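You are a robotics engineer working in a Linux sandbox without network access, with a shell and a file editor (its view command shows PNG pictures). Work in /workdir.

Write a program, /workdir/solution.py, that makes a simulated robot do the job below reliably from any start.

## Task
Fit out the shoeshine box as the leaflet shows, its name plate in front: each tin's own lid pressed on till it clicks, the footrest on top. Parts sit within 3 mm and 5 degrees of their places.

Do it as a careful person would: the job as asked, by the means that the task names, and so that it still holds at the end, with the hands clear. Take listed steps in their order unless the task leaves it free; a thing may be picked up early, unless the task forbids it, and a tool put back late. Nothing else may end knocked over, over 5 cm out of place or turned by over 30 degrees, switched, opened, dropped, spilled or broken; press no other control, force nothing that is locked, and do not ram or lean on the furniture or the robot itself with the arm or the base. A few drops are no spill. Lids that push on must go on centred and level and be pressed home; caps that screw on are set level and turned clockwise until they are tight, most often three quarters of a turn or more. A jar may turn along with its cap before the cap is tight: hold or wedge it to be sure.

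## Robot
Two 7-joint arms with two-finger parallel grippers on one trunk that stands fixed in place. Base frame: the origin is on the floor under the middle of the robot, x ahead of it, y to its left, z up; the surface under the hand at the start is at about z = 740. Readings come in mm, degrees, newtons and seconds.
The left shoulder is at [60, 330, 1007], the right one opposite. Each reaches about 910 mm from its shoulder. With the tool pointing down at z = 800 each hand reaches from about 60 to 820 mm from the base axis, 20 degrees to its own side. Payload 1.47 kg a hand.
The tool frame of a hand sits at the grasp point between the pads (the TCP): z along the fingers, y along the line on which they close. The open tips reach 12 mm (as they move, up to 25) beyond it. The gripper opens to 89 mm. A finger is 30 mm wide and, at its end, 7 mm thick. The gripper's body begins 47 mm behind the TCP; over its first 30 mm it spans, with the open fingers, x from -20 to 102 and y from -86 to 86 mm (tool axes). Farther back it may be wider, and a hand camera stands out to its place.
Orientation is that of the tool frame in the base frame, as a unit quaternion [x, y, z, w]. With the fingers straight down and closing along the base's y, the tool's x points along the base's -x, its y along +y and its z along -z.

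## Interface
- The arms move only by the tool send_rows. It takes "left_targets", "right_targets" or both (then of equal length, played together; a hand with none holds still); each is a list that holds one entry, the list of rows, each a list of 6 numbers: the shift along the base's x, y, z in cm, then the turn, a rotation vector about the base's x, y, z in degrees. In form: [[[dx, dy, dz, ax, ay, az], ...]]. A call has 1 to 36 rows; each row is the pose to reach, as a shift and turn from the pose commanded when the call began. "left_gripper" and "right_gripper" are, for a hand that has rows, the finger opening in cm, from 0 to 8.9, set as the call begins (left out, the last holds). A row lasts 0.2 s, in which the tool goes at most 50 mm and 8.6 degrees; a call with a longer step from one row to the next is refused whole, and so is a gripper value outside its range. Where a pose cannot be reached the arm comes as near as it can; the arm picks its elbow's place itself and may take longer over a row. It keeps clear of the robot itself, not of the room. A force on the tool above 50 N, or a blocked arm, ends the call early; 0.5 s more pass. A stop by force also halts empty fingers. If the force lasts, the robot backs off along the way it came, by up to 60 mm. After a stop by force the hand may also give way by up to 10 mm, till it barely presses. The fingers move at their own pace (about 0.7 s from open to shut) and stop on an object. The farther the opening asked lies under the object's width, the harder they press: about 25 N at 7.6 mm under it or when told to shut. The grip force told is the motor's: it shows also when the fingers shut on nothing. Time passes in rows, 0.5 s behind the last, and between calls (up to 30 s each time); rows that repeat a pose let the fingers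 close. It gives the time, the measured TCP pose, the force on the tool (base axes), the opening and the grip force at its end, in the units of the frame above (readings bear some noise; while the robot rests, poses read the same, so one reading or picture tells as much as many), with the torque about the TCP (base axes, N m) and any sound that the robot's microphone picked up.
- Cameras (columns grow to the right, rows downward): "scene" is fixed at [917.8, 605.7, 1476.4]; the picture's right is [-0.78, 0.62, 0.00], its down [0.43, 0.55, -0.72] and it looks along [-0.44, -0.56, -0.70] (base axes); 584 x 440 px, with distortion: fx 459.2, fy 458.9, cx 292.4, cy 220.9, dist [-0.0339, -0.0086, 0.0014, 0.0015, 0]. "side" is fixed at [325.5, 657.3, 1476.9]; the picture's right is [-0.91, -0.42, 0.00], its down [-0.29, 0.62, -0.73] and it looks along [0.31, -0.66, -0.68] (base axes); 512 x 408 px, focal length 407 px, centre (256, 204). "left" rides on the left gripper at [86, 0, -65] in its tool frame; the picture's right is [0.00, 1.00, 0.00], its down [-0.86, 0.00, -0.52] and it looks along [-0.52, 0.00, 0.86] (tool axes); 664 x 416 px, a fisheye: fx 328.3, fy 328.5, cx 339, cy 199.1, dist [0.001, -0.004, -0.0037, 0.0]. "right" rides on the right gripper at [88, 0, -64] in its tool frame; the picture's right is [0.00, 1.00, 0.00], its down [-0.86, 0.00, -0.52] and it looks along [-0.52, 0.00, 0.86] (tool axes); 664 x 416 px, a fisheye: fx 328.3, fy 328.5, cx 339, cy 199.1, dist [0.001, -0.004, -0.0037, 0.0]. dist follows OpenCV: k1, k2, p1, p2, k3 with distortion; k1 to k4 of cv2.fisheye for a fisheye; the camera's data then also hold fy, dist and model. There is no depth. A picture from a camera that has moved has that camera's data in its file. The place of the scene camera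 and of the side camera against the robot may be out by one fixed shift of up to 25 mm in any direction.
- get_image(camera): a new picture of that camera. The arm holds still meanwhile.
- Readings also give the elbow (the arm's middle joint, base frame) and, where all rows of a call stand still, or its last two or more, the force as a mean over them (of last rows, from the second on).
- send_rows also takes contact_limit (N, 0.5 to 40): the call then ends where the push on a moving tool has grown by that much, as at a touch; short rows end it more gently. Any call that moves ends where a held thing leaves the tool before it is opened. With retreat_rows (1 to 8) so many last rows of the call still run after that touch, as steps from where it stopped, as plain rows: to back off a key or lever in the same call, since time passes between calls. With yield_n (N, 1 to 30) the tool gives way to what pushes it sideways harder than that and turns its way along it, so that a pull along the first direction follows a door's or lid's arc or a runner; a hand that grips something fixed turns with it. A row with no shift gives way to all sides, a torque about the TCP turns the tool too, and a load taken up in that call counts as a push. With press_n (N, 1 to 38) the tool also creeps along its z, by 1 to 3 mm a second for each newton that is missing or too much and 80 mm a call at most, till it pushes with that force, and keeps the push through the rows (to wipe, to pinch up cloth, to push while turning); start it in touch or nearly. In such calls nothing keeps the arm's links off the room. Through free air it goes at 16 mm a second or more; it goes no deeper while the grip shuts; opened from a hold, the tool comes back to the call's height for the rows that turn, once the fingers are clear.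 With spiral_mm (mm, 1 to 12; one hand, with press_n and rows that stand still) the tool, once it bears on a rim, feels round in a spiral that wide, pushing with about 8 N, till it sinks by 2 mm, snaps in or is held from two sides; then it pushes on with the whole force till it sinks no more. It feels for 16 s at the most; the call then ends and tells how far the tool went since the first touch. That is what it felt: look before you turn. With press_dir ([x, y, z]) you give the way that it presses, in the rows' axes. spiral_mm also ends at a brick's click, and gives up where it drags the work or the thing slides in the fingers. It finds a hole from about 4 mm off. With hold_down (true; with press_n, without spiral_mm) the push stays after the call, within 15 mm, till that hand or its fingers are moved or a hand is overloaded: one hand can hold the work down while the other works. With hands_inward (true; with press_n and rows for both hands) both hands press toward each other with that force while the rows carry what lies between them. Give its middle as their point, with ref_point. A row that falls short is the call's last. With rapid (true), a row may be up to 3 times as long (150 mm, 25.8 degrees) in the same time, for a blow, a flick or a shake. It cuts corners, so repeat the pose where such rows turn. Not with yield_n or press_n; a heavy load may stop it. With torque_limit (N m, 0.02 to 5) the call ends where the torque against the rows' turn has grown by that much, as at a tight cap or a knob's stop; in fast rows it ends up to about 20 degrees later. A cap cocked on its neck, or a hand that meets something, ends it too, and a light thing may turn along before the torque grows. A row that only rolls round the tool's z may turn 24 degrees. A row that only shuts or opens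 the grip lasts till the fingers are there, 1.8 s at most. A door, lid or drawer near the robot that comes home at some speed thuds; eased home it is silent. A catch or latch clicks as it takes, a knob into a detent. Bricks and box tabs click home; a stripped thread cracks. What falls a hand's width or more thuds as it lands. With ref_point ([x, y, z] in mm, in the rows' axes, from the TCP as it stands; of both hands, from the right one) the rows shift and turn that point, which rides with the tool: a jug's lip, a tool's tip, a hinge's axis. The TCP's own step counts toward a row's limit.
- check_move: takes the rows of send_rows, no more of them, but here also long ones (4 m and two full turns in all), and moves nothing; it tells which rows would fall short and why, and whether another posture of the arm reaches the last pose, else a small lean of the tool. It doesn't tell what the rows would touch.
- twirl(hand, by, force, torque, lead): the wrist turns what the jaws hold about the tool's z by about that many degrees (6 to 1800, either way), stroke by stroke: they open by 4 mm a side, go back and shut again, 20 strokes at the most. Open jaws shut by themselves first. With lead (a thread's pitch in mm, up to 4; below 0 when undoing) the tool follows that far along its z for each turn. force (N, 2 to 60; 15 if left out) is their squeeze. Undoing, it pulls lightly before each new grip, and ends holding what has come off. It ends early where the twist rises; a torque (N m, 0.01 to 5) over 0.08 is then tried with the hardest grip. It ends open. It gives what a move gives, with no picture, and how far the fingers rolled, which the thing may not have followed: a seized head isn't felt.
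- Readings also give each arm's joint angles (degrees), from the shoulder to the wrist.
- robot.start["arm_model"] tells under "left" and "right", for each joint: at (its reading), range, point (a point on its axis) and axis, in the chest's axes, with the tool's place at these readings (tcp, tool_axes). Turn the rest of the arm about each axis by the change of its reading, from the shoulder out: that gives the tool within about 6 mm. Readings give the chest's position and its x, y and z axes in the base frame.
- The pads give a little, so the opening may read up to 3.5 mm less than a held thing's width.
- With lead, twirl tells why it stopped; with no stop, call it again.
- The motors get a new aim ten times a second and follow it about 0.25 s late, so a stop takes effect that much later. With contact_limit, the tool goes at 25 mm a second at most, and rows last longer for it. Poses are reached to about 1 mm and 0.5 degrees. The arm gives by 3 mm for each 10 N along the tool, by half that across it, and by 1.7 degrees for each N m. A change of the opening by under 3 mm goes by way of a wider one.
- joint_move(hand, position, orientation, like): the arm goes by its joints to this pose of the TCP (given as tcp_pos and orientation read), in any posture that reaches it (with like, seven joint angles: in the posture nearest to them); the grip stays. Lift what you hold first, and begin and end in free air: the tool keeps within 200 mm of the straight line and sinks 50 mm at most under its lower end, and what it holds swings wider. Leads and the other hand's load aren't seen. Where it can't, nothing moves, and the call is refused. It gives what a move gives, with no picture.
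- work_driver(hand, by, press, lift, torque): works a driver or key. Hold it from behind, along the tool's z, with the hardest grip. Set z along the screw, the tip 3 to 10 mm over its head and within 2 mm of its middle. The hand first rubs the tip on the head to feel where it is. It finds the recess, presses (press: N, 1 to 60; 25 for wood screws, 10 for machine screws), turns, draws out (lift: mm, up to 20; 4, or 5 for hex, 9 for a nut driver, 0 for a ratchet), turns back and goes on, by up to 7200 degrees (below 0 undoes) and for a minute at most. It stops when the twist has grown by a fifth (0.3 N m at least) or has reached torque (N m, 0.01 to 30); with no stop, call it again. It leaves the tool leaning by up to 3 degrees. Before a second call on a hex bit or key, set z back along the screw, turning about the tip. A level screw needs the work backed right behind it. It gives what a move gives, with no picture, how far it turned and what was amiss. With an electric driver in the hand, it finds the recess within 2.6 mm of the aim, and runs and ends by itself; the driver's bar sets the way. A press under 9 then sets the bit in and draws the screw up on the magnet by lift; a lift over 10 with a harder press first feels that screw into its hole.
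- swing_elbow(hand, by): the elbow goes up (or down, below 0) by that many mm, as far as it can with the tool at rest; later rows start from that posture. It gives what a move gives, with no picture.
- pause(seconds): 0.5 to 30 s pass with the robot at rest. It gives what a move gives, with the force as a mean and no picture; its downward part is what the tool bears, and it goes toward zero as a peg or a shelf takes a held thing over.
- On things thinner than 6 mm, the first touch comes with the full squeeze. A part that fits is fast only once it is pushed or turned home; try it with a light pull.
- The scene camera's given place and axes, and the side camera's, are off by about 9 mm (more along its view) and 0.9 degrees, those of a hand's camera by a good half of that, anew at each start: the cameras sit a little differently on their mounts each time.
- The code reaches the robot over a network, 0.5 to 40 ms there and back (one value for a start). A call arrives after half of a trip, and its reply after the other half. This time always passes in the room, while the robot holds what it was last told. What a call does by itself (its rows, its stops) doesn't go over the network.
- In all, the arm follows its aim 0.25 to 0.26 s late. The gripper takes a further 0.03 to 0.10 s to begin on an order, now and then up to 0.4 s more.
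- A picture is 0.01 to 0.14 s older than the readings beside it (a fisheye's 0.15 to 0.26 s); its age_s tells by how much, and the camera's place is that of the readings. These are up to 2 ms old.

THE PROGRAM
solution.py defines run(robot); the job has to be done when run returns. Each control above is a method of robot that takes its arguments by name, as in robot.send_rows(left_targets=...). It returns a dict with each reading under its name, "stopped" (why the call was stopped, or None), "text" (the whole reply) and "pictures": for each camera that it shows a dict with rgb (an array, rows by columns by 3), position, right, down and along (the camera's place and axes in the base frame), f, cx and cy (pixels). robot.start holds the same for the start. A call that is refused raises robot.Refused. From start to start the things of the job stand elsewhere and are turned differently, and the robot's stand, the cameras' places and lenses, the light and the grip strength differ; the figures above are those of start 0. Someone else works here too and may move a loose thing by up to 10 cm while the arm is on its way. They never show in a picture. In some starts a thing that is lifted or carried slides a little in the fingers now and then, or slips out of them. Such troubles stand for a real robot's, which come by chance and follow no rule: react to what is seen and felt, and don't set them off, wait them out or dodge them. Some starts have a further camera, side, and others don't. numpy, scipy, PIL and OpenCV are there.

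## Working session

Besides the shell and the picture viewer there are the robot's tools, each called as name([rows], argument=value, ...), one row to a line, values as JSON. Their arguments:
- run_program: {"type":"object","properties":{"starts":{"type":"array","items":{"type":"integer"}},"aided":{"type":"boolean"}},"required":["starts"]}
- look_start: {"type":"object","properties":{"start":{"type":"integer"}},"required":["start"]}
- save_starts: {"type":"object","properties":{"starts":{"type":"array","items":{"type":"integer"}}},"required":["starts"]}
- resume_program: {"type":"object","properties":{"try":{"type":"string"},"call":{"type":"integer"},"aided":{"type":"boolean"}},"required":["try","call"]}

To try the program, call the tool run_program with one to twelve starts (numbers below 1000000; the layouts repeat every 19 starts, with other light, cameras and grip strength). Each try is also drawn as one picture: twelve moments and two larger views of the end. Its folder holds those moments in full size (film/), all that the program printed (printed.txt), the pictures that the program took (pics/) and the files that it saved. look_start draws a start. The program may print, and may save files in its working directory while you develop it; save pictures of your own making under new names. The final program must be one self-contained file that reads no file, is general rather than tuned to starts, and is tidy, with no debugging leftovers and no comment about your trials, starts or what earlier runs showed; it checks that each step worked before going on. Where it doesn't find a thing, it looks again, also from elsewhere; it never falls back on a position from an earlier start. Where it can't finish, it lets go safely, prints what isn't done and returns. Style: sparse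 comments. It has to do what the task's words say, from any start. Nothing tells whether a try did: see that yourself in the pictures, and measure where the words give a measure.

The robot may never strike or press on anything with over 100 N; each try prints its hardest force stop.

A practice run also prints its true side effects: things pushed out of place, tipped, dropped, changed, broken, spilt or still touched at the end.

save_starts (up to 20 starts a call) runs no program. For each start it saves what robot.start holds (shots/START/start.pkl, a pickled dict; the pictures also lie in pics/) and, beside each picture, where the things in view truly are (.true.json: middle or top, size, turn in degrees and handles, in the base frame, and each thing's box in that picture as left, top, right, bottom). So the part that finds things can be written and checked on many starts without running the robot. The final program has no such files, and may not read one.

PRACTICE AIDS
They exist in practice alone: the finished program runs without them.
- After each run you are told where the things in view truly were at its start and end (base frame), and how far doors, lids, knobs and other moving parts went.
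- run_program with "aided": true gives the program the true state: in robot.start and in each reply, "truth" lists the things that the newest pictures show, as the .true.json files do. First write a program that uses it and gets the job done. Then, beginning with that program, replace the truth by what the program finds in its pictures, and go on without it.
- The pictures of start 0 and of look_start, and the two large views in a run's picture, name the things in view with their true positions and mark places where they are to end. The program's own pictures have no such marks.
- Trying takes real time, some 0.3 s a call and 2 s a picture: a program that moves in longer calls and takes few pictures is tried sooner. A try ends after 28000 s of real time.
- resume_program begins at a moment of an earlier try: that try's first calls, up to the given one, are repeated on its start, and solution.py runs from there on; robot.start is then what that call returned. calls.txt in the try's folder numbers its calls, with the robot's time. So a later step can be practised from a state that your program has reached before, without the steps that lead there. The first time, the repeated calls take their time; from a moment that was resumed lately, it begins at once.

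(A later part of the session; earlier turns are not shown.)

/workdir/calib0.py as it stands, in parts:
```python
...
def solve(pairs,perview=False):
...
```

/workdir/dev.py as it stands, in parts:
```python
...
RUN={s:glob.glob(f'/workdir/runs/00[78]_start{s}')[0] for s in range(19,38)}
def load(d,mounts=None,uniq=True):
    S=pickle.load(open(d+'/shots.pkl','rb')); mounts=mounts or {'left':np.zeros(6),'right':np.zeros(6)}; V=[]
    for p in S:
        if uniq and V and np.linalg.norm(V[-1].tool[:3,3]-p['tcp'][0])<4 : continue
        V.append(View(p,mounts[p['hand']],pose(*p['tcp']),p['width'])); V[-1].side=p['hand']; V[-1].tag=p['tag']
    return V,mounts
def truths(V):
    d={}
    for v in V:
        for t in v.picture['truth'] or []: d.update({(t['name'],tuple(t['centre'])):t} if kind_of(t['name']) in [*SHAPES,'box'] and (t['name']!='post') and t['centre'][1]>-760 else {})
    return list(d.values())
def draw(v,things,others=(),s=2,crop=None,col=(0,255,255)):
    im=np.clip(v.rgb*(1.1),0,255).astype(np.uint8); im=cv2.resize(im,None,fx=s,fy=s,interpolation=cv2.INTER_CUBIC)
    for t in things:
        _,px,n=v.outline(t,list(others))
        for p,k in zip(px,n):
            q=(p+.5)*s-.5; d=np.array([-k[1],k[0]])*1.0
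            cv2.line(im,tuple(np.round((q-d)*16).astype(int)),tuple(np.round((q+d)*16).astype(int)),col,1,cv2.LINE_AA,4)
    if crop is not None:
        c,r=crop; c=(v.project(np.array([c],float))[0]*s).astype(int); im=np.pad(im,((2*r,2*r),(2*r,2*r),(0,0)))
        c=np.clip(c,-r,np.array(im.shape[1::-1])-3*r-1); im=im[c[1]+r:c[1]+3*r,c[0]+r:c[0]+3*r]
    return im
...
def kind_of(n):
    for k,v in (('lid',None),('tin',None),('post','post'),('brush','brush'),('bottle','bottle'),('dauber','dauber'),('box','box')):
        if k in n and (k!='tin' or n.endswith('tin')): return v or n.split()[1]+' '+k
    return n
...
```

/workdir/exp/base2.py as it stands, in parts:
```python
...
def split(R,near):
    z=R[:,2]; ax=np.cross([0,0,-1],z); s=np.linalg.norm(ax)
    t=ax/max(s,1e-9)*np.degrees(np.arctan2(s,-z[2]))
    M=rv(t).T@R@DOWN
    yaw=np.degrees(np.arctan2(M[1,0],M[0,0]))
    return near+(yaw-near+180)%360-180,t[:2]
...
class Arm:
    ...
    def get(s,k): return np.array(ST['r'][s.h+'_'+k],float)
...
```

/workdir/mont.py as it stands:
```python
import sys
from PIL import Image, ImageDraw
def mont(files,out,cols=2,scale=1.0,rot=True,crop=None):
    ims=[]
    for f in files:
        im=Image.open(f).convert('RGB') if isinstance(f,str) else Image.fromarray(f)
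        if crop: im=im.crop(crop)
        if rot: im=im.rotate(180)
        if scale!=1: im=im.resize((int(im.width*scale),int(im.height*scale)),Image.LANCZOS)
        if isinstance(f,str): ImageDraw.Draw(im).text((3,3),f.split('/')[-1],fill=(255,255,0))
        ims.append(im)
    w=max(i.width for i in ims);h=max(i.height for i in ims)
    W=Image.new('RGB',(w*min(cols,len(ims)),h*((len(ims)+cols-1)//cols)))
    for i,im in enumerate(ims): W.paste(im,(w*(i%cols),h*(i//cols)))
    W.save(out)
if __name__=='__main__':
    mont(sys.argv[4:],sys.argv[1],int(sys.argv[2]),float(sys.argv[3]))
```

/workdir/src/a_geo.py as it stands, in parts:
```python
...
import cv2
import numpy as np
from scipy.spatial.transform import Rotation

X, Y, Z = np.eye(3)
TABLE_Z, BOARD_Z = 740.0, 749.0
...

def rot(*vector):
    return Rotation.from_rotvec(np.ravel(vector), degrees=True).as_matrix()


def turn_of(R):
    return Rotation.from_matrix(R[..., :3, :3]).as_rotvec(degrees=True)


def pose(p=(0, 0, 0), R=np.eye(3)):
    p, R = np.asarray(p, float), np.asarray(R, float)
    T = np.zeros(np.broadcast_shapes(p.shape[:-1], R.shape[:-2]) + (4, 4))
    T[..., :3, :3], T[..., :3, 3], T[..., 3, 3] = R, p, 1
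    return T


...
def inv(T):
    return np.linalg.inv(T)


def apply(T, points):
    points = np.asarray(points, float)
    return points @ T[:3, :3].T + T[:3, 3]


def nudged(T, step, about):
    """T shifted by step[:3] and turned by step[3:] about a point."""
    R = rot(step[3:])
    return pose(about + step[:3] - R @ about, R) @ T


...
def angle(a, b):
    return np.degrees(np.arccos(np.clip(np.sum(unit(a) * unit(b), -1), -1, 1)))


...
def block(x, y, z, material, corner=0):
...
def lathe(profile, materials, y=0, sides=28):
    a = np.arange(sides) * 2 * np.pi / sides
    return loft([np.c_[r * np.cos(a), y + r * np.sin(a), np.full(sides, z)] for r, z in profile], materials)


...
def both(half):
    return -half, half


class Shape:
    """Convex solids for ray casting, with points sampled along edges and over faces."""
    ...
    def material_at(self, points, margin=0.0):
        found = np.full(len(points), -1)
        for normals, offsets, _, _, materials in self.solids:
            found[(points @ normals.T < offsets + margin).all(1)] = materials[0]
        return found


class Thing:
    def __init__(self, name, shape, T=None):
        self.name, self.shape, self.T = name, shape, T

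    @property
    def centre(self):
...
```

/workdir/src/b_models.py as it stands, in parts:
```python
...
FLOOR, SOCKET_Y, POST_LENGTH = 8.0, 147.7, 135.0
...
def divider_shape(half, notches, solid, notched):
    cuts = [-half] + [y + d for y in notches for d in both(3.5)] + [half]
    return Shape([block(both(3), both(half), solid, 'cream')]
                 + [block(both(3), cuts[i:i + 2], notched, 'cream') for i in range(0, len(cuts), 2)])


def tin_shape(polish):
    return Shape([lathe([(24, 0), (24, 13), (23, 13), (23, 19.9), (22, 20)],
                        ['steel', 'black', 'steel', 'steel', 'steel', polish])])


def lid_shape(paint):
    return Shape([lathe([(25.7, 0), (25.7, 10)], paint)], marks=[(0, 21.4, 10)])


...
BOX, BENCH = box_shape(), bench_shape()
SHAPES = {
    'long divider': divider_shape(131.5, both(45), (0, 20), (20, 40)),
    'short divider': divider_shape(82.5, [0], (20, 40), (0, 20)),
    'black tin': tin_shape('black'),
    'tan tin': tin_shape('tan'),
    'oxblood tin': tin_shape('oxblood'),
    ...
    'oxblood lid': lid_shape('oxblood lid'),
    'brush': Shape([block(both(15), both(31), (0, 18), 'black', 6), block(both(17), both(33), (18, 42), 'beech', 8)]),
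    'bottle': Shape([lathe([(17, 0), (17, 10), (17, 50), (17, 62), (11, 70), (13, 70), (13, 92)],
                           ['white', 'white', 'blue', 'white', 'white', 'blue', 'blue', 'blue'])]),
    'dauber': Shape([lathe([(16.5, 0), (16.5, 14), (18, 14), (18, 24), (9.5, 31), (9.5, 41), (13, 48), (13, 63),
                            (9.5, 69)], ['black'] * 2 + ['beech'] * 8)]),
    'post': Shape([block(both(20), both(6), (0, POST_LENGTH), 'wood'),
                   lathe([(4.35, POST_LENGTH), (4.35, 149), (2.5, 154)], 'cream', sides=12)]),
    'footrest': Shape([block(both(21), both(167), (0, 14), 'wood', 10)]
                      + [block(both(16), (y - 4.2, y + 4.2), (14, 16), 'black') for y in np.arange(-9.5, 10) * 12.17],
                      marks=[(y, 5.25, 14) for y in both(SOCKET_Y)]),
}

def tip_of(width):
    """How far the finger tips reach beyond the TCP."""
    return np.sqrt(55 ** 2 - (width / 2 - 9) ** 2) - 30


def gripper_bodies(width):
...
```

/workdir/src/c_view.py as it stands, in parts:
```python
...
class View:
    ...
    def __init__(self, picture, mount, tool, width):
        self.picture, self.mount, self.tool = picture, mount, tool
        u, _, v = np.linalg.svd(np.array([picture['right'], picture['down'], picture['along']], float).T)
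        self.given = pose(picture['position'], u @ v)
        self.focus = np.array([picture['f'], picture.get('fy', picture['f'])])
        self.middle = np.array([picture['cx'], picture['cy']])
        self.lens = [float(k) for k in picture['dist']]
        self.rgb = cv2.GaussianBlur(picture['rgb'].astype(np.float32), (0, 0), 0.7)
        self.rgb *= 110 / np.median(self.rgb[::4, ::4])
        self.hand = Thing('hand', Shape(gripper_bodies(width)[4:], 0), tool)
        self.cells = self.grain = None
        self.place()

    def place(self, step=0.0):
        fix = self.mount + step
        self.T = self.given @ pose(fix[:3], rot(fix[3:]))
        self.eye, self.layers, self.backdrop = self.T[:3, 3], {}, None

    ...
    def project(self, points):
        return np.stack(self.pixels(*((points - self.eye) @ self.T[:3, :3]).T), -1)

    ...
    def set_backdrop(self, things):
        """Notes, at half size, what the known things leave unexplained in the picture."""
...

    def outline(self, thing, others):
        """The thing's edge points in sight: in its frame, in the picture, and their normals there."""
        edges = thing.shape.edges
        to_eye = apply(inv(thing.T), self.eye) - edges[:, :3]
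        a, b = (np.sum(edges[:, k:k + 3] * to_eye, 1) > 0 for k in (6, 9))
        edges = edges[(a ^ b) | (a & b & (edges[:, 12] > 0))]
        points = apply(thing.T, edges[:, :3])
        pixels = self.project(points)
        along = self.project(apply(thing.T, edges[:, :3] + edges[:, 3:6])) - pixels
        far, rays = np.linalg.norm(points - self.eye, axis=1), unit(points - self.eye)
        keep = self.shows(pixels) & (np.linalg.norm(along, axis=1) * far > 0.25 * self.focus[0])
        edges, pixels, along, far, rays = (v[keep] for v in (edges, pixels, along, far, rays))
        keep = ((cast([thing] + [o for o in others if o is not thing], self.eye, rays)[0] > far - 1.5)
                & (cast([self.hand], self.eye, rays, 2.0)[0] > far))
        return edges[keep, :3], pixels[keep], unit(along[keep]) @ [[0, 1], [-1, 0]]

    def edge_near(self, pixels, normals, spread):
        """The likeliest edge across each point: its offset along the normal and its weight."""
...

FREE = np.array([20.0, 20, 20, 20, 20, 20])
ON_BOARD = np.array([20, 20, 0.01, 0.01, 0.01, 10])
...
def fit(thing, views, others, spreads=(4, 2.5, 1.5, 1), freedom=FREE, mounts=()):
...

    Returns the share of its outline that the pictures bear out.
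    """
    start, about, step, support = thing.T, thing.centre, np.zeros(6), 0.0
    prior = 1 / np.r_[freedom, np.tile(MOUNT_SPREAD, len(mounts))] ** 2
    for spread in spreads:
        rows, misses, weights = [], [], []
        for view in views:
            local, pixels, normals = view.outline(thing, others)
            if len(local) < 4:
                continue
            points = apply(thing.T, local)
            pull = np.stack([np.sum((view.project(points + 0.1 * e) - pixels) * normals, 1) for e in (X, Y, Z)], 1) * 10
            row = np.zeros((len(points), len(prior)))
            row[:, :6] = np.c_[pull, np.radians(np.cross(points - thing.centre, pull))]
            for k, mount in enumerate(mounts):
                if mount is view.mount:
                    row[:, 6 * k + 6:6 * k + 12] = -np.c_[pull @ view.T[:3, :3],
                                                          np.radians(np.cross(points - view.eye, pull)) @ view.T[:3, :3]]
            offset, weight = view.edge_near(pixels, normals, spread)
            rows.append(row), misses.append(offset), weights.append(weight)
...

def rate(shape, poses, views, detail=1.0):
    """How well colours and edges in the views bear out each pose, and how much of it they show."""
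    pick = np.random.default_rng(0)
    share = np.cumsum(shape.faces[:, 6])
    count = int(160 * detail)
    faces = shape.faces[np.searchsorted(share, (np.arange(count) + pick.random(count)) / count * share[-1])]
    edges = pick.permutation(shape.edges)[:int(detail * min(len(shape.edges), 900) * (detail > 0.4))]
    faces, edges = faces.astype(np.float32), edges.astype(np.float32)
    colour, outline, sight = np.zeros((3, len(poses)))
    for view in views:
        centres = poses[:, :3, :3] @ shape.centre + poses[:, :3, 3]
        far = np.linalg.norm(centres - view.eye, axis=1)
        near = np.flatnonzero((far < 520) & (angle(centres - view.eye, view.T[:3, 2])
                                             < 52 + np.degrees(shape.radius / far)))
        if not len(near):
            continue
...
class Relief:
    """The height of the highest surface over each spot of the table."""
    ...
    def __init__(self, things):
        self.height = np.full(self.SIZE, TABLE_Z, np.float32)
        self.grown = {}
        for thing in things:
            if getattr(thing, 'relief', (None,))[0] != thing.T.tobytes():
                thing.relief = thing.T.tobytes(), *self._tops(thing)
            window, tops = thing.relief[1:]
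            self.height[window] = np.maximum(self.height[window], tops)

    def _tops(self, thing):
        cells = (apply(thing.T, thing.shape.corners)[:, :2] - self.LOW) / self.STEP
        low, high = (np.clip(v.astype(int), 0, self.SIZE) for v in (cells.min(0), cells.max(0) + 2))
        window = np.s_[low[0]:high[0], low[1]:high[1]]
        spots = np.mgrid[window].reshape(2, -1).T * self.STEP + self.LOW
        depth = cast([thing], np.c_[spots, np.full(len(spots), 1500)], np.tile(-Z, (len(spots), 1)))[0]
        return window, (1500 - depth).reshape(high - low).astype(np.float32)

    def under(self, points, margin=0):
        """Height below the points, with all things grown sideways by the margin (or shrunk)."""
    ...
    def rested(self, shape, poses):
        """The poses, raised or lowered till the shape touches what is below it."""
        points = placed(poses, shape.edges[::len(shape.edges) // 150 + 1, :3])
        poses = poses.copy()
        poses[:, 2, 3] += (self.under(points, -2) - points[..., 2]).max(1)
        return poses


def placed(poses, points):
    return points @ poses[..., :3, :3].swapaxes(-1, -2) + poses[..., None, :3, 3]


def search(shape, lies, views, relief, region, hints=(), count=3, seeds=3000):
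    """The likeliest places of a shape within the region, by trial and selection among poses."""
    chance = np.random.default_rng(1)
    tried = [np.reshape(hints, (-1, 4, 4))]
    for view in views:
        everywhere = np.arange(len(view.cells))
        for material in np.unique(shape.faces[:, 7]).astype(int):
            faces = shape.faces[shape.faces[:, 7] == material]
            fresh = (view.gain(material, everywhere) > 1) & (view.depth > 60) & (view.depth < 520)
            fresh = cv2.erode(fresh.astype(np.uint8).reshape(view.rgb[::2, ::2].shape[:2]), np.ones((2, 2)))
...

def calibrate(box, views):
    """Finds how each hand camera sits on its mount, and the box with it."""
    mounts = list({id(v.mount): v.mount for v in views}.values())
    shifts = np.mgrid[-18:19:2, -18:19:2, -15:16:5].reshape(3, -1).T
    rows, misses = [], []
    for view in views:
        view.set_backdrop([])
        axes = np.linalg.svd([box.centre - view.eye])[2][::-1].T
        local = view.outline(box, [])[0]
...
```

View /workdir/v/a.png

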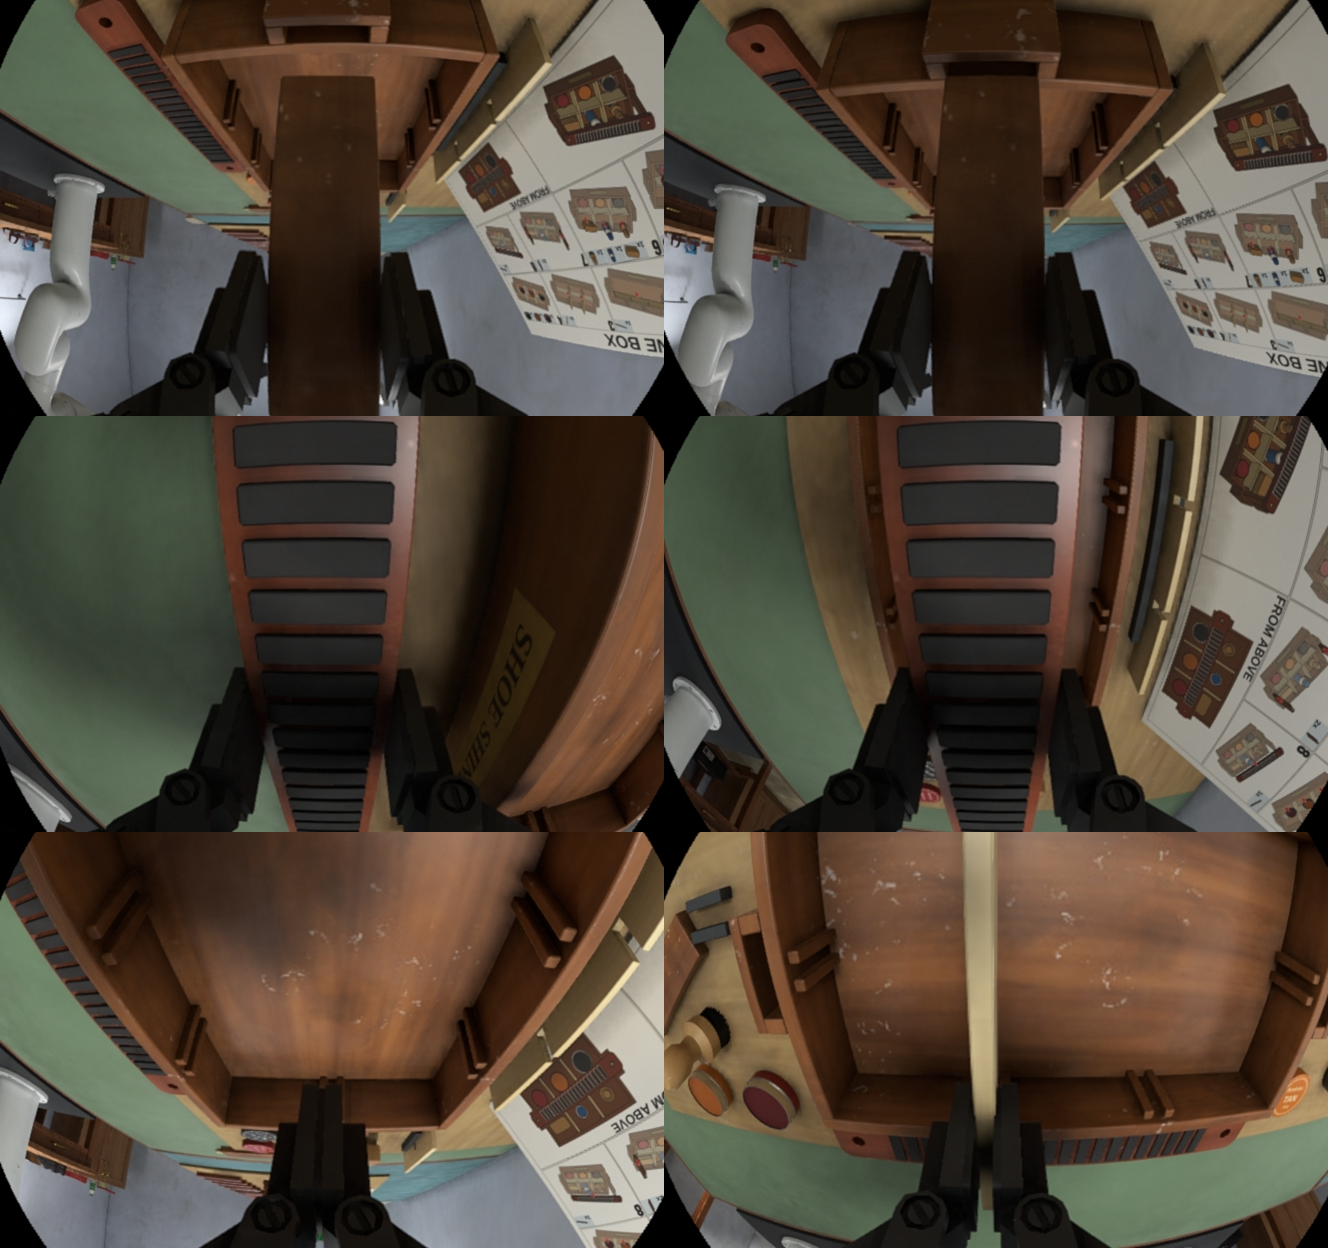

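View /workdir/v/b.png

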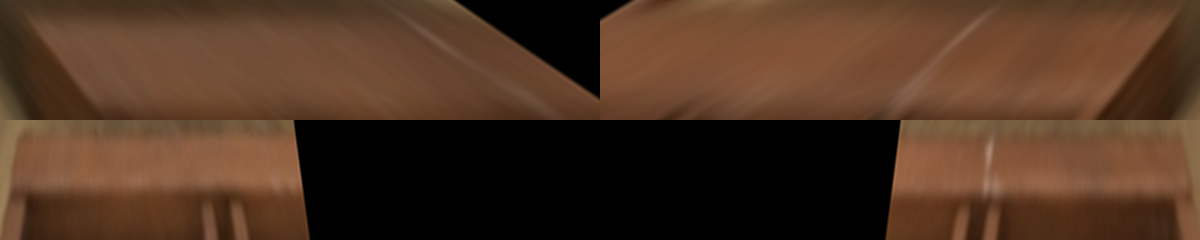

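```bash
cd /workdir && python3 - <<'E'
import re
s=open('src/a_geo.py').read()
s=s.replace("import numpy as np\nfrom scipy.spatial","import numpy as np\nfrom scipy.optimize import linprog\nfrom scipy.spatial")
s=s.replace('''def rot(*vector):
    return Rotation.from_rotvec(np.ravel(vector), degrees=True).as_matrix()
''','''def rot(*vector):
    return Rotation.from_rotvec(np.squeeze(vector), degrees=True).as_matrix()
''')
s=s.replace('''def nudged(T, step, about):''','''def placed(poses, points):
    return points @ poses[..., :3, :3].swapaxes(-1, -2) + poses[..., None, :3, 3]


def raised(T, height):
    return pose(Z * height) @ T


def backed(tool, distance):
    return tool @ pose(-Z * distance)


def nudged(T, step, about):''')
s=s.replace('''        self.name, self.shape, self.T = name, shape, T
''','''        self.name, self.shape, self.T = name, shape, T
        self.kind, self.tops = name.split()[-1], (None,)
''')
open('src/a_geo.py','w').write(s)
s=open('src/b_models.py').read()
s=s.replace('''def tin_shape(polish):
    return Shape([lathe([(24, 0), (24, 13), (23, 13), (23, 19.9), (22, 20)],
                        ['steel', 'black', 'steel', 'steel', 'steel', polish])])


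def lid_shape(paint):
    return Shape([lathe([(25.7, 0), (25.7, 10)], paint)], marks=[(0, 21.4, 10)])
''','''def tin_shape(polish):
    return Shape([lathe([(21.5, 0), (24.1, 3.5), (24.1, 12.2), (22.6, 20), (21.8, 20.3)],
                        ['steel', 'steel', polish, 'steel', 'steel', polish])])


def lid_shape(paint):
    return Shape([lathe([(25.4, 0), (25.6, 10)], paint)], marks=[(0, 20.9, 10), (0, 22.2, 10)])
''')
s=s.replace('''Shape([block(both(15), both(31), (0, 18), 'black', 6), block(both(17), both(33), (18, 42), 'beech', 8)]),''',
'''Shape([block(both(14.3), both(30), (0, 18.5), 'black', 6),
                    block(both(16.6), both(32.6), (18.5, 41), 'beech', 8)]),''')
s=s.replace("[(17, 0), (17, 10), (17, 50), (17, 62), (11, 70), (13, 70), (13, 92)]","[(17, 0), (17, 12.3), (17, 52), (17, 62), (11, 70.7), (13, 70.7), (13, 92)]")
s=s.replace('''[(16.5, 0), (16.5, 14), (18, 14), (18, 24), (9.5, 31), (9.5, 41), (13, 48), (13, 63),
                            (9.5, 69)], ['black'] * 2 + ['beech'] * 8)]),''','''[(14, 0), (16.4, 2.8), (16.4, 15), (17.8, 15), (17.8, 26), (9.8, 32), (9.5, 41),
                            (12.8, 47.2), (13, 63.3), (9.2, 69.5)], ['black'] * 3 + ['beech'] * 8)]),''')
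s=s.replace('''Shape([block(both(21), both(167), (0, 14), 'wood', 10)]
                      + [block(both(16), (y - 4.2, y + 4.2), (14, 16), 'black') for y in np.arange(-9.5, 10) * 12.17],
''','''Shape([block(both(20.8), both(167), (0, 14), 'wood', 10), block(both(16), both(120), (14, 16), 'black')],
''')
s=s.replace("divider_shape(131.5,","divider_shape(131.2,").replace("divider_shape(82.5,","divider_shape(82.2,")
s=s[:s.index('def tip_of')]+'''UPRIGHT, UPSIDE_DOWN, ON_X, ON_Y = np.eye(3), rot(180, 0, 0), rot(0, 90, 0), rot(90, 0, 0)
# The ways in which each kind of part can lie; it is set aside in the first.
LIES = {
    'divider': [ON_X, UPRIGHT],
    'tin': [UPRIGHT, UPRIGHT, UPRIGHT, UPSIDE_DOWN, ON_Y],
    'lid': [UPRIGHT, UPRIGHT, UPSIDE_DOWN],
    'brush': [UPRIGHT, UPRIGHT, UPSIDE_DOWN, ON_X],
    'bottle': [UPRIGHT, ON_Y],
    'dauber': [UPRIGHT, rot(97, 0, 0)],
    'post': [ON_Y, ON_Y, UPRIGHT, ON_X],
    'footrest': [UPRIGHT, UPRIGHT, UPSIDE_DOWN, ON_X],
}
ROUND = ('tin', 'lid', 'bottle', 'dauber')
CELLS = {'black': (-43, 90), 'tan': (-43, 0), 'oxblood': (-43, -90)}
LID_SEAT = 13.0

# The leaflet's steps: each part with its place in the box, whose name plate faces along -x.
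STEPS = [
    [('long divider', pose((0, 0, FLOOR)))],
    [('short divider', pose((0, y, FLOOR), rot(0, 0, 90))) for y in both(45)],
    [(f'{colour} tin', pose((*cell, FLOOR))) for colour, cell in CELLS.items()],
    [(f'{colour} lid', pose((*cell, FLOOR + LID_SEAT))) for colour, cell in CELLS.items()],
    [('brush', pose((43, -90, FLOOR))), ('dauber', pose((43, 90, FLOOR))), ('bottle', pose((43, 0, FLOOR)))],
    [('post', pose((0, y, FLOOR))) for y in both(SOCKET_Y)],
    [('footrest', pose((0, 0, FLOOR + POST_LENGTH)))],
]
# How far above its seat a part meets what it has to fit into.
ENTRY = {'divider': 42, 'lid': 7, 'post': 42, 'footrest': 19}


def twins(kind):
    """The turns that leave a part looking the same."""
    return pose(R=rot(np.outer(np.arange(0, 360, 15 if kind in ROUND else 180), Z)))


# ---------------------------------------------------------------- the gripper and its grasps

def tip_of(width):
    """How far the finger tips reach beyond the TCP."""
    return np.sqrt(55 ** 2 - (width / 2 - 9) ** 2) - 30


HAND = [(both(20), both(53), (-80, -47)), (both(38), both(53), (-135, -80)), ((-55, -35), both(30), (-125, -85)),
        ((35, 107), both(15), (-125, -72)), (both(45), both(45), (-290, -135))]
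FINGER = [(both(15), (0, 7), (-10, 0)), (both(15), (0, 12), (-45, -10)),
          (both(15), (4, 30), (-58, -45)), (both(15), (4, 47), (-85, -58))]


def finger_bodies(width):
    return [block(x, side * (np.array(y) + width / 2), np.array(z) + tip_of(width), 'unknown')
            for x, y, z in FINGER for side in (-1, 1)]


def skin(blocks, gap):
    points = []
    for spans in blocks:
        grid = np.stack(np.meshgrid(*[np.linspace(a, b, int(np.ceil((b - a) / gap)) + 1) for a, b in spans]), -1)
        points.append(grid[np.any(grid[..., None] == np.array(spans), axis=(-1, -2))])
    return np.concatenate(points)


HAND_SKIN, FINGER_SKIN = skin(HAND, 28), np.r_[skin(FINGER[:2], 7.5), skin(FINGER[2:], 11)]


def finger_skin(width):
    points = FINGER_SKIN + (0, width / 2, tip_of(width))
    return np.r_[points, points * (1, -1, 1)]


class Grasp:
    """The tool's pose in the frame of a part, and the part's width there."""

    def __init__(self, T, width, cost=0.0):
        self.T, self.width, self.cost = T, width, cost


def pinches(width, closing, side, deepest, tilts=(0,), cost=0.0):
    """Grasps that come from a side, each tilted about the closing axis, whose tips get as far as a deepest point."""
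    grasps = []
    for point, tilt, y in itertools.product(deepest, sorted({*tilts, *np.negative(tilts)}), (closing, -closing)):
        z = rot(y * tilt) @ -side
        x = np.cross(y, z)
        tip = point + 15 * x * np.clip(2 * x @ side, -1, 1)
        tip = tip + side * (15 * abs(x @ side) - (tip - point) @ side)
        grasps.append(Grasp(pose(tip - z * tip_of(width), np.c_[x, y, z]), width, cost + (tilt / 70) ** 2))
    return grasps


def grasp_table():
    few, some, many = (0, 15), (0, 15, 30, 45), (0, 15, 30, 45, 60)

    def divider(on_top, on_face):
        return (pinches(6, X, Z, [(0, y, 24) for y in on_top], (0, 12, 24, 36, 48))
                + pinches(6, X, -Z, [(0, y, 16) for y in on_top], (0, 30), 1)
                + pinches(40, Z, X, [(-2, y, 20) for y in on_face], cost=1))

    tin = (pinches(48, Y, Z, [(0, 0, 6)], many) + pinches(48, Y, -Z, [(0, 0, 16)], some, 0.5)
           + pinches(48, Y, X, [(-10, 0, 8)], some, 1))
    lid = (pinches(51.4, Y, Z, [(0, 0, 2)], some) + pinches(51.4, Y, -Z, [(0, 0, 8)], some, 0.5)
           + pinches(51.4, Y, X, [(-10, 0, 5)], some, 1))
    table = {
        'long divider': divider((0, 18, 72), (0, 72)),
        'short divider': divider((0, 30, 48), (30, 55)),
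        'brush': (pinches(34, X, Z, [(0, 0, 24)], many) + pinches(66, Y, Z, [(0, 0, 24)], many, 0.5)
                  + pinches(34, X, -Z, [(0, 0, 37)], some, 1) + pinches(66, Y, X, [(-8, 0, 30)], some, 1)
                  + pinches(34, X, Y, [(0, 10, 30)], some, 1)),
        'bottle': (pinches(26, Y, Z, [(0, 0, 75)], many) + pinches(34, Y, Z, [(0, 0, 47)], many, 0.3)
                   + pinches(34, Y, X, [(-10, 0, 30), (-10, 0, 50)], some, 0.6)
                   + pinches(26, Y, X, [(-9, 0, 82)], some, 1) + pinches(34, Y, -Z, [(0, 0, 20)], some, 1)),
        'dauber': (pinches(26, Y, Z, [(0, 0, 48)], many) + pinches(26, Y, X, [(-9, 0, 55)], some, 0.6)
                   + pinches(36, Y, X, [(-10, 0, 20)], some, 1) + pinches(36, Y, -Z, [(0, 0, 27)], some, 1)),
        'post': (pinches(40, X, Y, [(0, -4.5, z) for z in (75, 95, 115)], many)
                 + pinches(40, X, Y, [(0, -4.5, z) for z in (25, 50)], (0, 30), 0.5)
                 + pinches(12, Y, X, [(0, 0, z) for z in (75, 105)], many, 0.3)
                 + pinches(40, X, Z, [(0, 0, 115)], some, 0.2) + pinches(12, Y, Z, [(0, 0, 115)], some, 0.2)
                 + pinches(40, X, -Z, [(0, 0, 20)], some, 1)),
        'footrest': (pinches(42, X, Z, [(0, 0, 2)], some) + pinches(42, X, Z, [(0, 35, 2)], some, 1)
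                     + pinches(42, X, -Z, [(0, 0, 13), (0, 35, 13)], few, 1)
                     + pinches(16, Z, X, [(0, 0, 8), (0, 35, 8)], few, 1)),
    }
    for colour in CELLS:
        table.update({f'{colour} tin': tin, f'{colour} lid': lid})
    body = Shape([block(*spans, 'unknown') for spans in HAND], 0)
    return {name: [g for g in grasps if body.material_at(apply(inv(g.T), SHAPES[name].edges[::3, :3]), 6).max() < 0]
            for name, grasps in table.items()}


GRASPS = grasp_table()
'''
open('src/b_models.py','w').write(s)
E
python3 - <<'E'
s=open('/workdir/src/c_view.py').read()
s=s.replace("Shape(gripper_bodies(width)[4:], 0), tool)","Shape(finger_bodies(width), 0), tool)")
a=s.index("FREE = np.array"); b=s.index("def rate(")
s=s[:a]+'''# How freely a fit may shift a thing along, and turn it about, three axes.
FREE = np.array([5, 5, 2, 3, 3, 5])
RESTING = np.array([5, 5, 0.03, 0.02, 0.02, 5])
IN_HAND = np.array([0.3, 0.02, 0.3, 0.02, 0.3, 0.02])
MOUNT_SPREAD = np.array([5, 5, 8, 0.5, 0.5, 0.5])


def fit(thing, views, others, spreads=(4, 2.5, 1.5, 1), freedom=FREE, axes=np.eye(3), mounts=()):
    """Moves the thing (and the listed camera mounts) till its edges lie on those in the views.

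    Returns the share of its outline that the pictures bear out.
    """
    start, about, step, support = thing.T, thing.centre, np.zeros(6), 0.0
    prior = 1 / np.r_[freedom, np.tile(MOUNT_SPREAD, len(mounts))] ** 2
    for spread in spreads:
        rows, misses, weights = [], [], []
        for view in views:
            local, pixels, normals = view.outline(thing, others)
            if len(local) < 4:
                continue
            points = apply(thing.T, local)
            zoom = max(1, 220 / np.median(np.linalg.norm(points - view.eye, axis=1)))
            pull = np.stack([np.sum((view.project(points + 0.1 * e) - pixels) * normals, 1) * 10 for e in np.eye(3)], 1)
            row = np.zeros((len(points), len(prior)))
            row[:, :6] = np.c_[pull @ axes, np.radians(np.cross(points - thing.centre, pull)) @ axes]
            for k, mount in enumerate(mounts):
                if mount is view.mount:
                    R = view.T[:3, :3]
                    row[:, 6 * k + 6:6 * k + 12] = -np.c_[pull @ R, np.radians(np.cross(points - view.eye, pull)) @ R]
            offset, weight = view.edge_near(pixels, normals, spread * zoom)
            rows.append(row / zoom)
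            misses.append(offset / zoom)
            weights.append(weight)
        if not rows:
            return 0.0
        rows, misses, weights = np.concatenate(rows), np.concatenate(misses), np.concatenate(weights)
        now, change = np.concatenate([step, *mounts]), np.zeros(len(prior))
        for _ in range(6):
            w = weights / (1 + ((misses - rows @ change) / (0.6 * spread)) ** 2) ** 2
            change = np.linalg.solve(rows.T @ (rows * w[:, None]) + np.diag(prior), rows.T @ (w * misses) - prior * now)
        support = np.mean(weights * np.exp(-0.5 * ((misses - rows @ change) / 0.8) ** 2))
        step += change[:6]
        thing.T = nudged(start, np.r_[axes @ step[:3], axes @ step[3:]], about)
        for k, mount in enumerate(mounts):
            mount += change[6 * k + 6:6 * k + 12]
        for view in views if mounts else ():
            view.place()
    return support


def measure(thing, views, others):
    """Fits a thing as it would rest on the others, unless a free fit is clearly better."""
    others = [o for o in others if o is not thing]
    views = [v for v in views if np.linalg.norm(v.eye - thing.centre) < 500]
    relief = Relief(others)
    free_support, free_pose = fit(thing, views, others, (3, 2, 1.5, 1)), thing.T
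    for spreads in ((2, 1.5), (1.5, 1)):
        thing.T = relief.settled(thing.shape, thing.T)
        support = fit(thing, views, others, spreads, RESTING)
    if support < free_support - 0.12:
        support, thing.T = free_support, free_pose
    return support


'''+s[b:]
s=s.replace("def rate(shape, poses, views, detail=1.0):","def rate(shape, poses, views, detail=1.0, edges=None):")
s=s.replace("""    edges = pick.permutation(shape.edges)[:int(detail * min(len(shape.edges), 900) * (detail > 0.4))]
""","""    edges = shape.edges if edges is None else edges
    edges = pick.permutation(edges)[:int(detail * min(len(edges), 900) * (detail > 0.4))]
""")
s=s.replace("""            if getattr(thing, 'relief', (None,))[0] != thing.T.tobytes():
                thing.relief = thing.T.tobytes(), *self._tops(thing)
            window, tops = thing.relief[1:]
""","""            if thing.tops[0] != thing.T.tobytes():
                thing.tops = thing.T.tobytes(), *self._tops(thing)
            window, tops = thing.tops[1:]
""")
s=s.replace('''        return poses


def placed(poses, points):
    return points @ poses[..., :3, :3].swapaxes(-1, -2) + poses[..., None, :3, 3]
''','''        return poses

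    def settled(self, shape, T):
        """The pose, tilted and lowered till the shape's middle is as low as it can get."""
        for limit in (0.12, 0.06, 0.02):
            points, middle = apply(T, np.r_[shape.corners, shape.edges[:, :3]]), apply(T, shape.centre)
            gap = points[:, 2] - self.under(points, -1)
            near = (gap > -7) & (gap < 4 + 2 * limit * shape.radius)
            if not near.any():
                break
            levers = np.c_[np.ones(near.sum()), points[near, :2] - middle[:2]]
            lift, a, b = linprog([1, 0, 0], -levers, gap[near], bounds=[(-12, 30), both(limit), both(limit)]).x
            T = nudged(T, np.array([0, 0, lift, np.degrees(b), -np.degrees(a), 0]), middle)
        return T
''')
a=s.index("def calibrate(")
s=s[:a]+'''def find_box(views):
    """The rough place of the box on the board."""
    for view in views:
        view.set_backdrop([])
    best = np.array([600.0, 0, 0])
    for span, count in (((200, 300, 30), (21, 31, 5)), ((20, 20, 10), (9, 9, 9)), ((5, 5, 2.5), (7, 7, 5))):
        axes = [np.linspace(b - s, b + s, n) for b, s, n in zip(best, span, count)]
        x, y, yaw = np.reshape(np.meshgrid(*axes), (3, -1))
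        poses = pose(np.c_[x, y, np.full(len(x), BOARD_Z)], rot(np.outer(yaw, Z)))
        colour, outline, sight = rate(BOX, poses, views, 0.5)
        k = np.argmax((colour + 4 * outline) * (sight + 0.5))
        best = x[k], y[k], yaw[k]
    return poses[k]


def calibrate(box, views):
    """Finds how each hand camera sits on its mount, and the box with it."""
    mounts = list({id(v.mount): v.mount for v in views}.values())
    shifts = np.mgrid[-18:19:2, -18:19:2, -15:16:5].reshape(3, -1).T
    rows, misses = [], []
    for view in views:
        view.set_backdrop([])
        edges = view.edges_in_sight(box, [])[0]
        if len(edges) < 150:
            continue
        axes, R = np.linalg.svd([box.centre - view.eye])[2][::-1].T, view.T[:3, :3]
        best = shifts[rate(BOX, pose(shifts @ axes.T) @ box.T, [view], 0.5, edges)[1].argmax()]
        row = np.zeros((3, 2 + 6 * len(mounts)))
        k = 2 + 6 * [id(m) for m in mounts].index(id(view.mount))
        row[:, :2] = np.eye(3, 2)
        row[:, k:k + 6] = -np.c_[R, np.radians(np.cross(R.T, box.centre - view.eye)).T]
        rows.append(axes.T @ row * [[1], [1], [0.4]])
        misses.append(best * (1, 1, 0.4))
    if len(rows) < 3:
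        return 0.0
    rows, misses = np.concatenate(rows), np.concatenate(misses)
    prior, change = np.diag(1.5 / np.r_[10, 10, np.tile(MOUNT_SPREAD, len(mounts))] ** 2), np.zeros(rows.shape[1])
    for scale in (20, 10, 5, 3, 2, 2):
        w = 1 / (1 + ((misses - rows @ change) / scale) ** 2)
        change = np.linalg.solve(rows.T @ (rows * w[:, None]) + prior, rows.T @ (w * misses))
    box.T = pose((*change[:2], 0)) @ box.T
    for k, mount in enumerate(mounts):
        mount += change[2 + 6 * k:8 + 6 * k]
    for view in views:
        view.place()
    return fit(box, views, [], (4, 3, 2, 1.5, 1, 1), RESTING, mounts=mounts)


def belief(thing, views, support):
    """One figure for how surely the thing is where it is thought to be; above 1 it is there."""
    colour, outline, sight = (v[0] for v in rate(thing.shape, thing.T[None], views))
    return 0.25 * min(colour, 2.5) + 1.5 * outline + support * min(1, 0.4 + sight) - 0.05


def overlap(a, b):
    """Whether two things reach well into each other."""
    return any((v.shape.material_at(apply(inv(v.T) @ u.T, u.shape.faces[:, :3]), -1.5) >= 0).mean() > 0.06
               for u, v in ((a, b), (b, a)))


def identify(missing, views, known, region, hints):
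    """Places as many of the missing things as the views show, the surest first; returns those."""
    found, leads = [], {}
    while len(found) < len(missing):
        for view in views:
            view.set_backdrop(known + found)
        relief = Relief(known + found)
        for name in {t.name for t in missing if t not in found and not leads.get(t.name)}:
            leads[name] = []
            for T in search(SHAPES[name], LIES[name.split()[-1]], views, relief, region, hints(name)):
                lead = Thing(name, SHAPES[name], T)
                leads[name].append((belief(lead, views, measure(lead, views, known + found)), lead))
        count = len(found)
        for score, lead in sorted(sum(leads.values(), []), key=lambda pair: -pair[0]):
            waiting = [t for t in missing if t.name == lead.name and t not in found]
            if score > 1 and waiting and not any(overlap(lead, t) for t in known + found):
                waiting[0].T, waiting[0].score = lead.T, score
                found.append(waiting[0])
        if len(found) == count:
            break
        leads = {}
    return found
'''
s=s.replace('''    def outline(self, thing, others):
        """The thing's edge points in sight: in its frame, in the picture, and their normals there."""''','''    def edges_in_sight(self, thing, others):
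        """The thing's edge samples that show, their pixels and their normals in the picture."""''')
s=s.replace("return edges[keep, :3], pixels[keep]","return edges[keep], pixels[keep]")
s=s.replace("""            local, pixels, normals = view.outline(thing, others)
            if len(local) < 4:
                continue
            points = apply(thing.T, local)
""","""            edges, pixels, normals = view.edges_in_sight(thing, others)
            if len(edges) < 4:
                continue
            points = apply(thing.T, edges[:, :3])
""")
open('/workdir/src/c_view.py','w').write(s)
s=open('/workdir/dev.py').read().replace('v.outline(','v.edges_in_sight(')
open('/workdir/dev.py','w').write(s)
E
cat > t6.py <<'E'
from dev import *
for s in map(int,sys.argv[1:]):
    V,M=load(RUN[s]); W=[v for v in V if v.tag=='survey']; TR=truths(V); t0=time.time()
    f=[t for t in TR if t['name']=='footrest'][0]['centre']; B=np.array([f[0]+145,f[1],749])
    T=find_box([W[1],W[len(W)//2+1]]); e0=np.r_[T[:2,3]-B[:2],turn_of(T)[2]]
    box=Thing('box',BOX,T); sup=calibrate(box,W); T=box.T
    print(s,'box',e0,np.r_[T[:2,3]-B[:2],turn_of(T)[2]],round(sup,2),round(time.time()-t0))
    known=[Thing('bench',BENCH,T),box]
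    region=lambda p:(abs(p[:,1]-T[1,3])<580)&(p[:,0]>T[0,3]-400)&(p[:,0]<T[0,3]+300)
    parts=[Thing(n,SHAPES[n]) for st in STEPS for n,_ in st]
    found=identify(parts,W,known,region,lambda n:[T@pose(p) for p in ((135,0,0),(115,335,0),(115,-335,0))] if 'div' in n else ())
    line=[]
    for th in parts:
        if th not in found: print(s,'  MISSING',th.name); line.append('-'); continue
        tt=min([t for t in TR if kind_of(t['name'])==th.name],key=lambda t:np.linalg.norm(th.centre-t['centre']),default=None)
        e=th.centre-tt['centre'] if tt else np.full(3,np.nan)
        if not(abs(e).max()<2) or abs(angle(th.T[:3,2],Z)-tt['tilt'])>2: print(s,'%13s'%th.name,e.round(1),'tilt',angle(th.T[:3,2],Z).round(1),tt and tt['tilt'],round(th.score,2))
        line.append('%.1f'%th.score)
    print(s,' '.join(line),round(time.time()-t0),flush=True)
    pickle.dump([(t.name,t.T) for t in known+found],open(f'found{s}.pkl','wb'))
E
export OMP_NUM_THREADS=1; (python3 t6.py 21 22 23 24 25 26 > o1.txt 2>&1 &) ; python3 t6.py 27 28 29 30 32 34 > o2.txt 2>&1; sleep 20; cat o1.txt o2.txt
```

```text
21 box [-1.  7.  0.] [0.18 0.59 0.03] 0.66 6
Traceback (most recent call last):
  File "/workdir/t6.py", line 11, in <module>
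    found=identify(parts,W,known,region,lambda n:[T@pose(p) for p in ((135,0,0),(115,335,0),(115,-335,0))] if 'div' in n else ())
  File "/workdir/src/c_view.py", line 445, in identify
    if score > 1 and waiting and not any(overlap(lead, t) for t in known + found):
                                     ~~~^^^^^^^^^^^^^^^^^^^^^^^^^^^^^^^^^^^^^^^^^
  File "/workdir/src/c_view.py", line 445, in <genexpr>
    if score > 1 and waiting and not any(overlap(lead, t) for t in known + found):
                                         ~~~~~~~^^^^^^^^^
  File "/workdir/src/c_view.py", line 426, in overlap
    return any((v.shape.material_at(apply(inv(v.T) @ u.T, u.shape.faces[:, :3]), -1.5) >= 0).mean() > 0.06
  File "/workdir/src/c_view.py", line 426, in <genexpr>
    return any((v.shape.material_at(apply(inv(v.T) @ u.T, u.shape.faces[:, :3]), -1.5) >= 0).mean() > 0.06
                                                          ^^^^^^^^^^^^^
AttributeError: 'Shape' object has no attribute 'faces'
27 box [-1. -3.  0.] [0.03 0.46 0.09] 0.65 6
Traceback (most recent call last):
  File "/workdir/t6.py", line 11, in <module>
    found=identify(parts,W,known,region,lambda n:[T@pose(p) for p in ((135,0,0),(115,335,0),(115,-335,0))] if 'div' in n else ())
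  File "/workdir/src/c_view.py", line 445, in identify
    if score > 1 and waiting and not any(overlap(lead, t) for t in known + found):
                                     ~~~^^^^^^^^^^^^^^^^^^^^^^^^^^^^^^^^^^^^^^^^^
  File "/workdir/src/c_view.py", line 445, in <genexpr>
    if score > 1 and waiting and not any(overlap(lead, t) for t in known + found):
                                         ~~~~~~~^^^^^^^^^
  File "/workdir/src/c_view.py", line 426, in overlap
    return any((v.shape.material_at(apply(inv(v.T) @ u.T, u.shape.faces[:, :3]), -1.5) >= 0).mean() > 0.06
  File "/workdir/src/c_view.py", line 426, in <genexpr>
    return any((v.shape.material_at(apply(inv(v.T) @ u.T, u.shape.faces[:, :3]), -1.5) >= 0).mean() > 0.06
                                                          ^^^^^^^^^^^^^
AttributeError: 'Shape' object has no attribute 'faces'
```

```bash
cd /workdir && python3 - <<'E'
s=open('/workdir/src/c_view.py').read()
s=s.replace('''    return any((v.shape.material_at(apply(inv(v.T) @ u.T, u.shape.faces[:, :3]), -1.5) >= 0).mean() > 0.06
               for u, v in ((a, b), (b, a)))''','''    return any((v.shape.material_at(apply(inv(v.T) @ u.T, u.shape.faces[:, :3]), -1.0) >= 0).mean() > 0.04
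               for u, v in ((a, b), (b, a)) if u.name in SHAPES)''')
open('/workdir/src/c_view.py','w').write(s)
E
export OMP_NUM_THREADS=1; (python3 t6.py 21 22 23 24 25 26 > o1.txt 2>&1 &) ; python3 t6.py 27 28 29 30 32 34 > o2.txt 2>&1; sleep 20; cat o1.txt o2.txt
```

```text
Still running in the background as job /tmp/bash_jobs.1000/3000d638aab7 (pid 3009).
```

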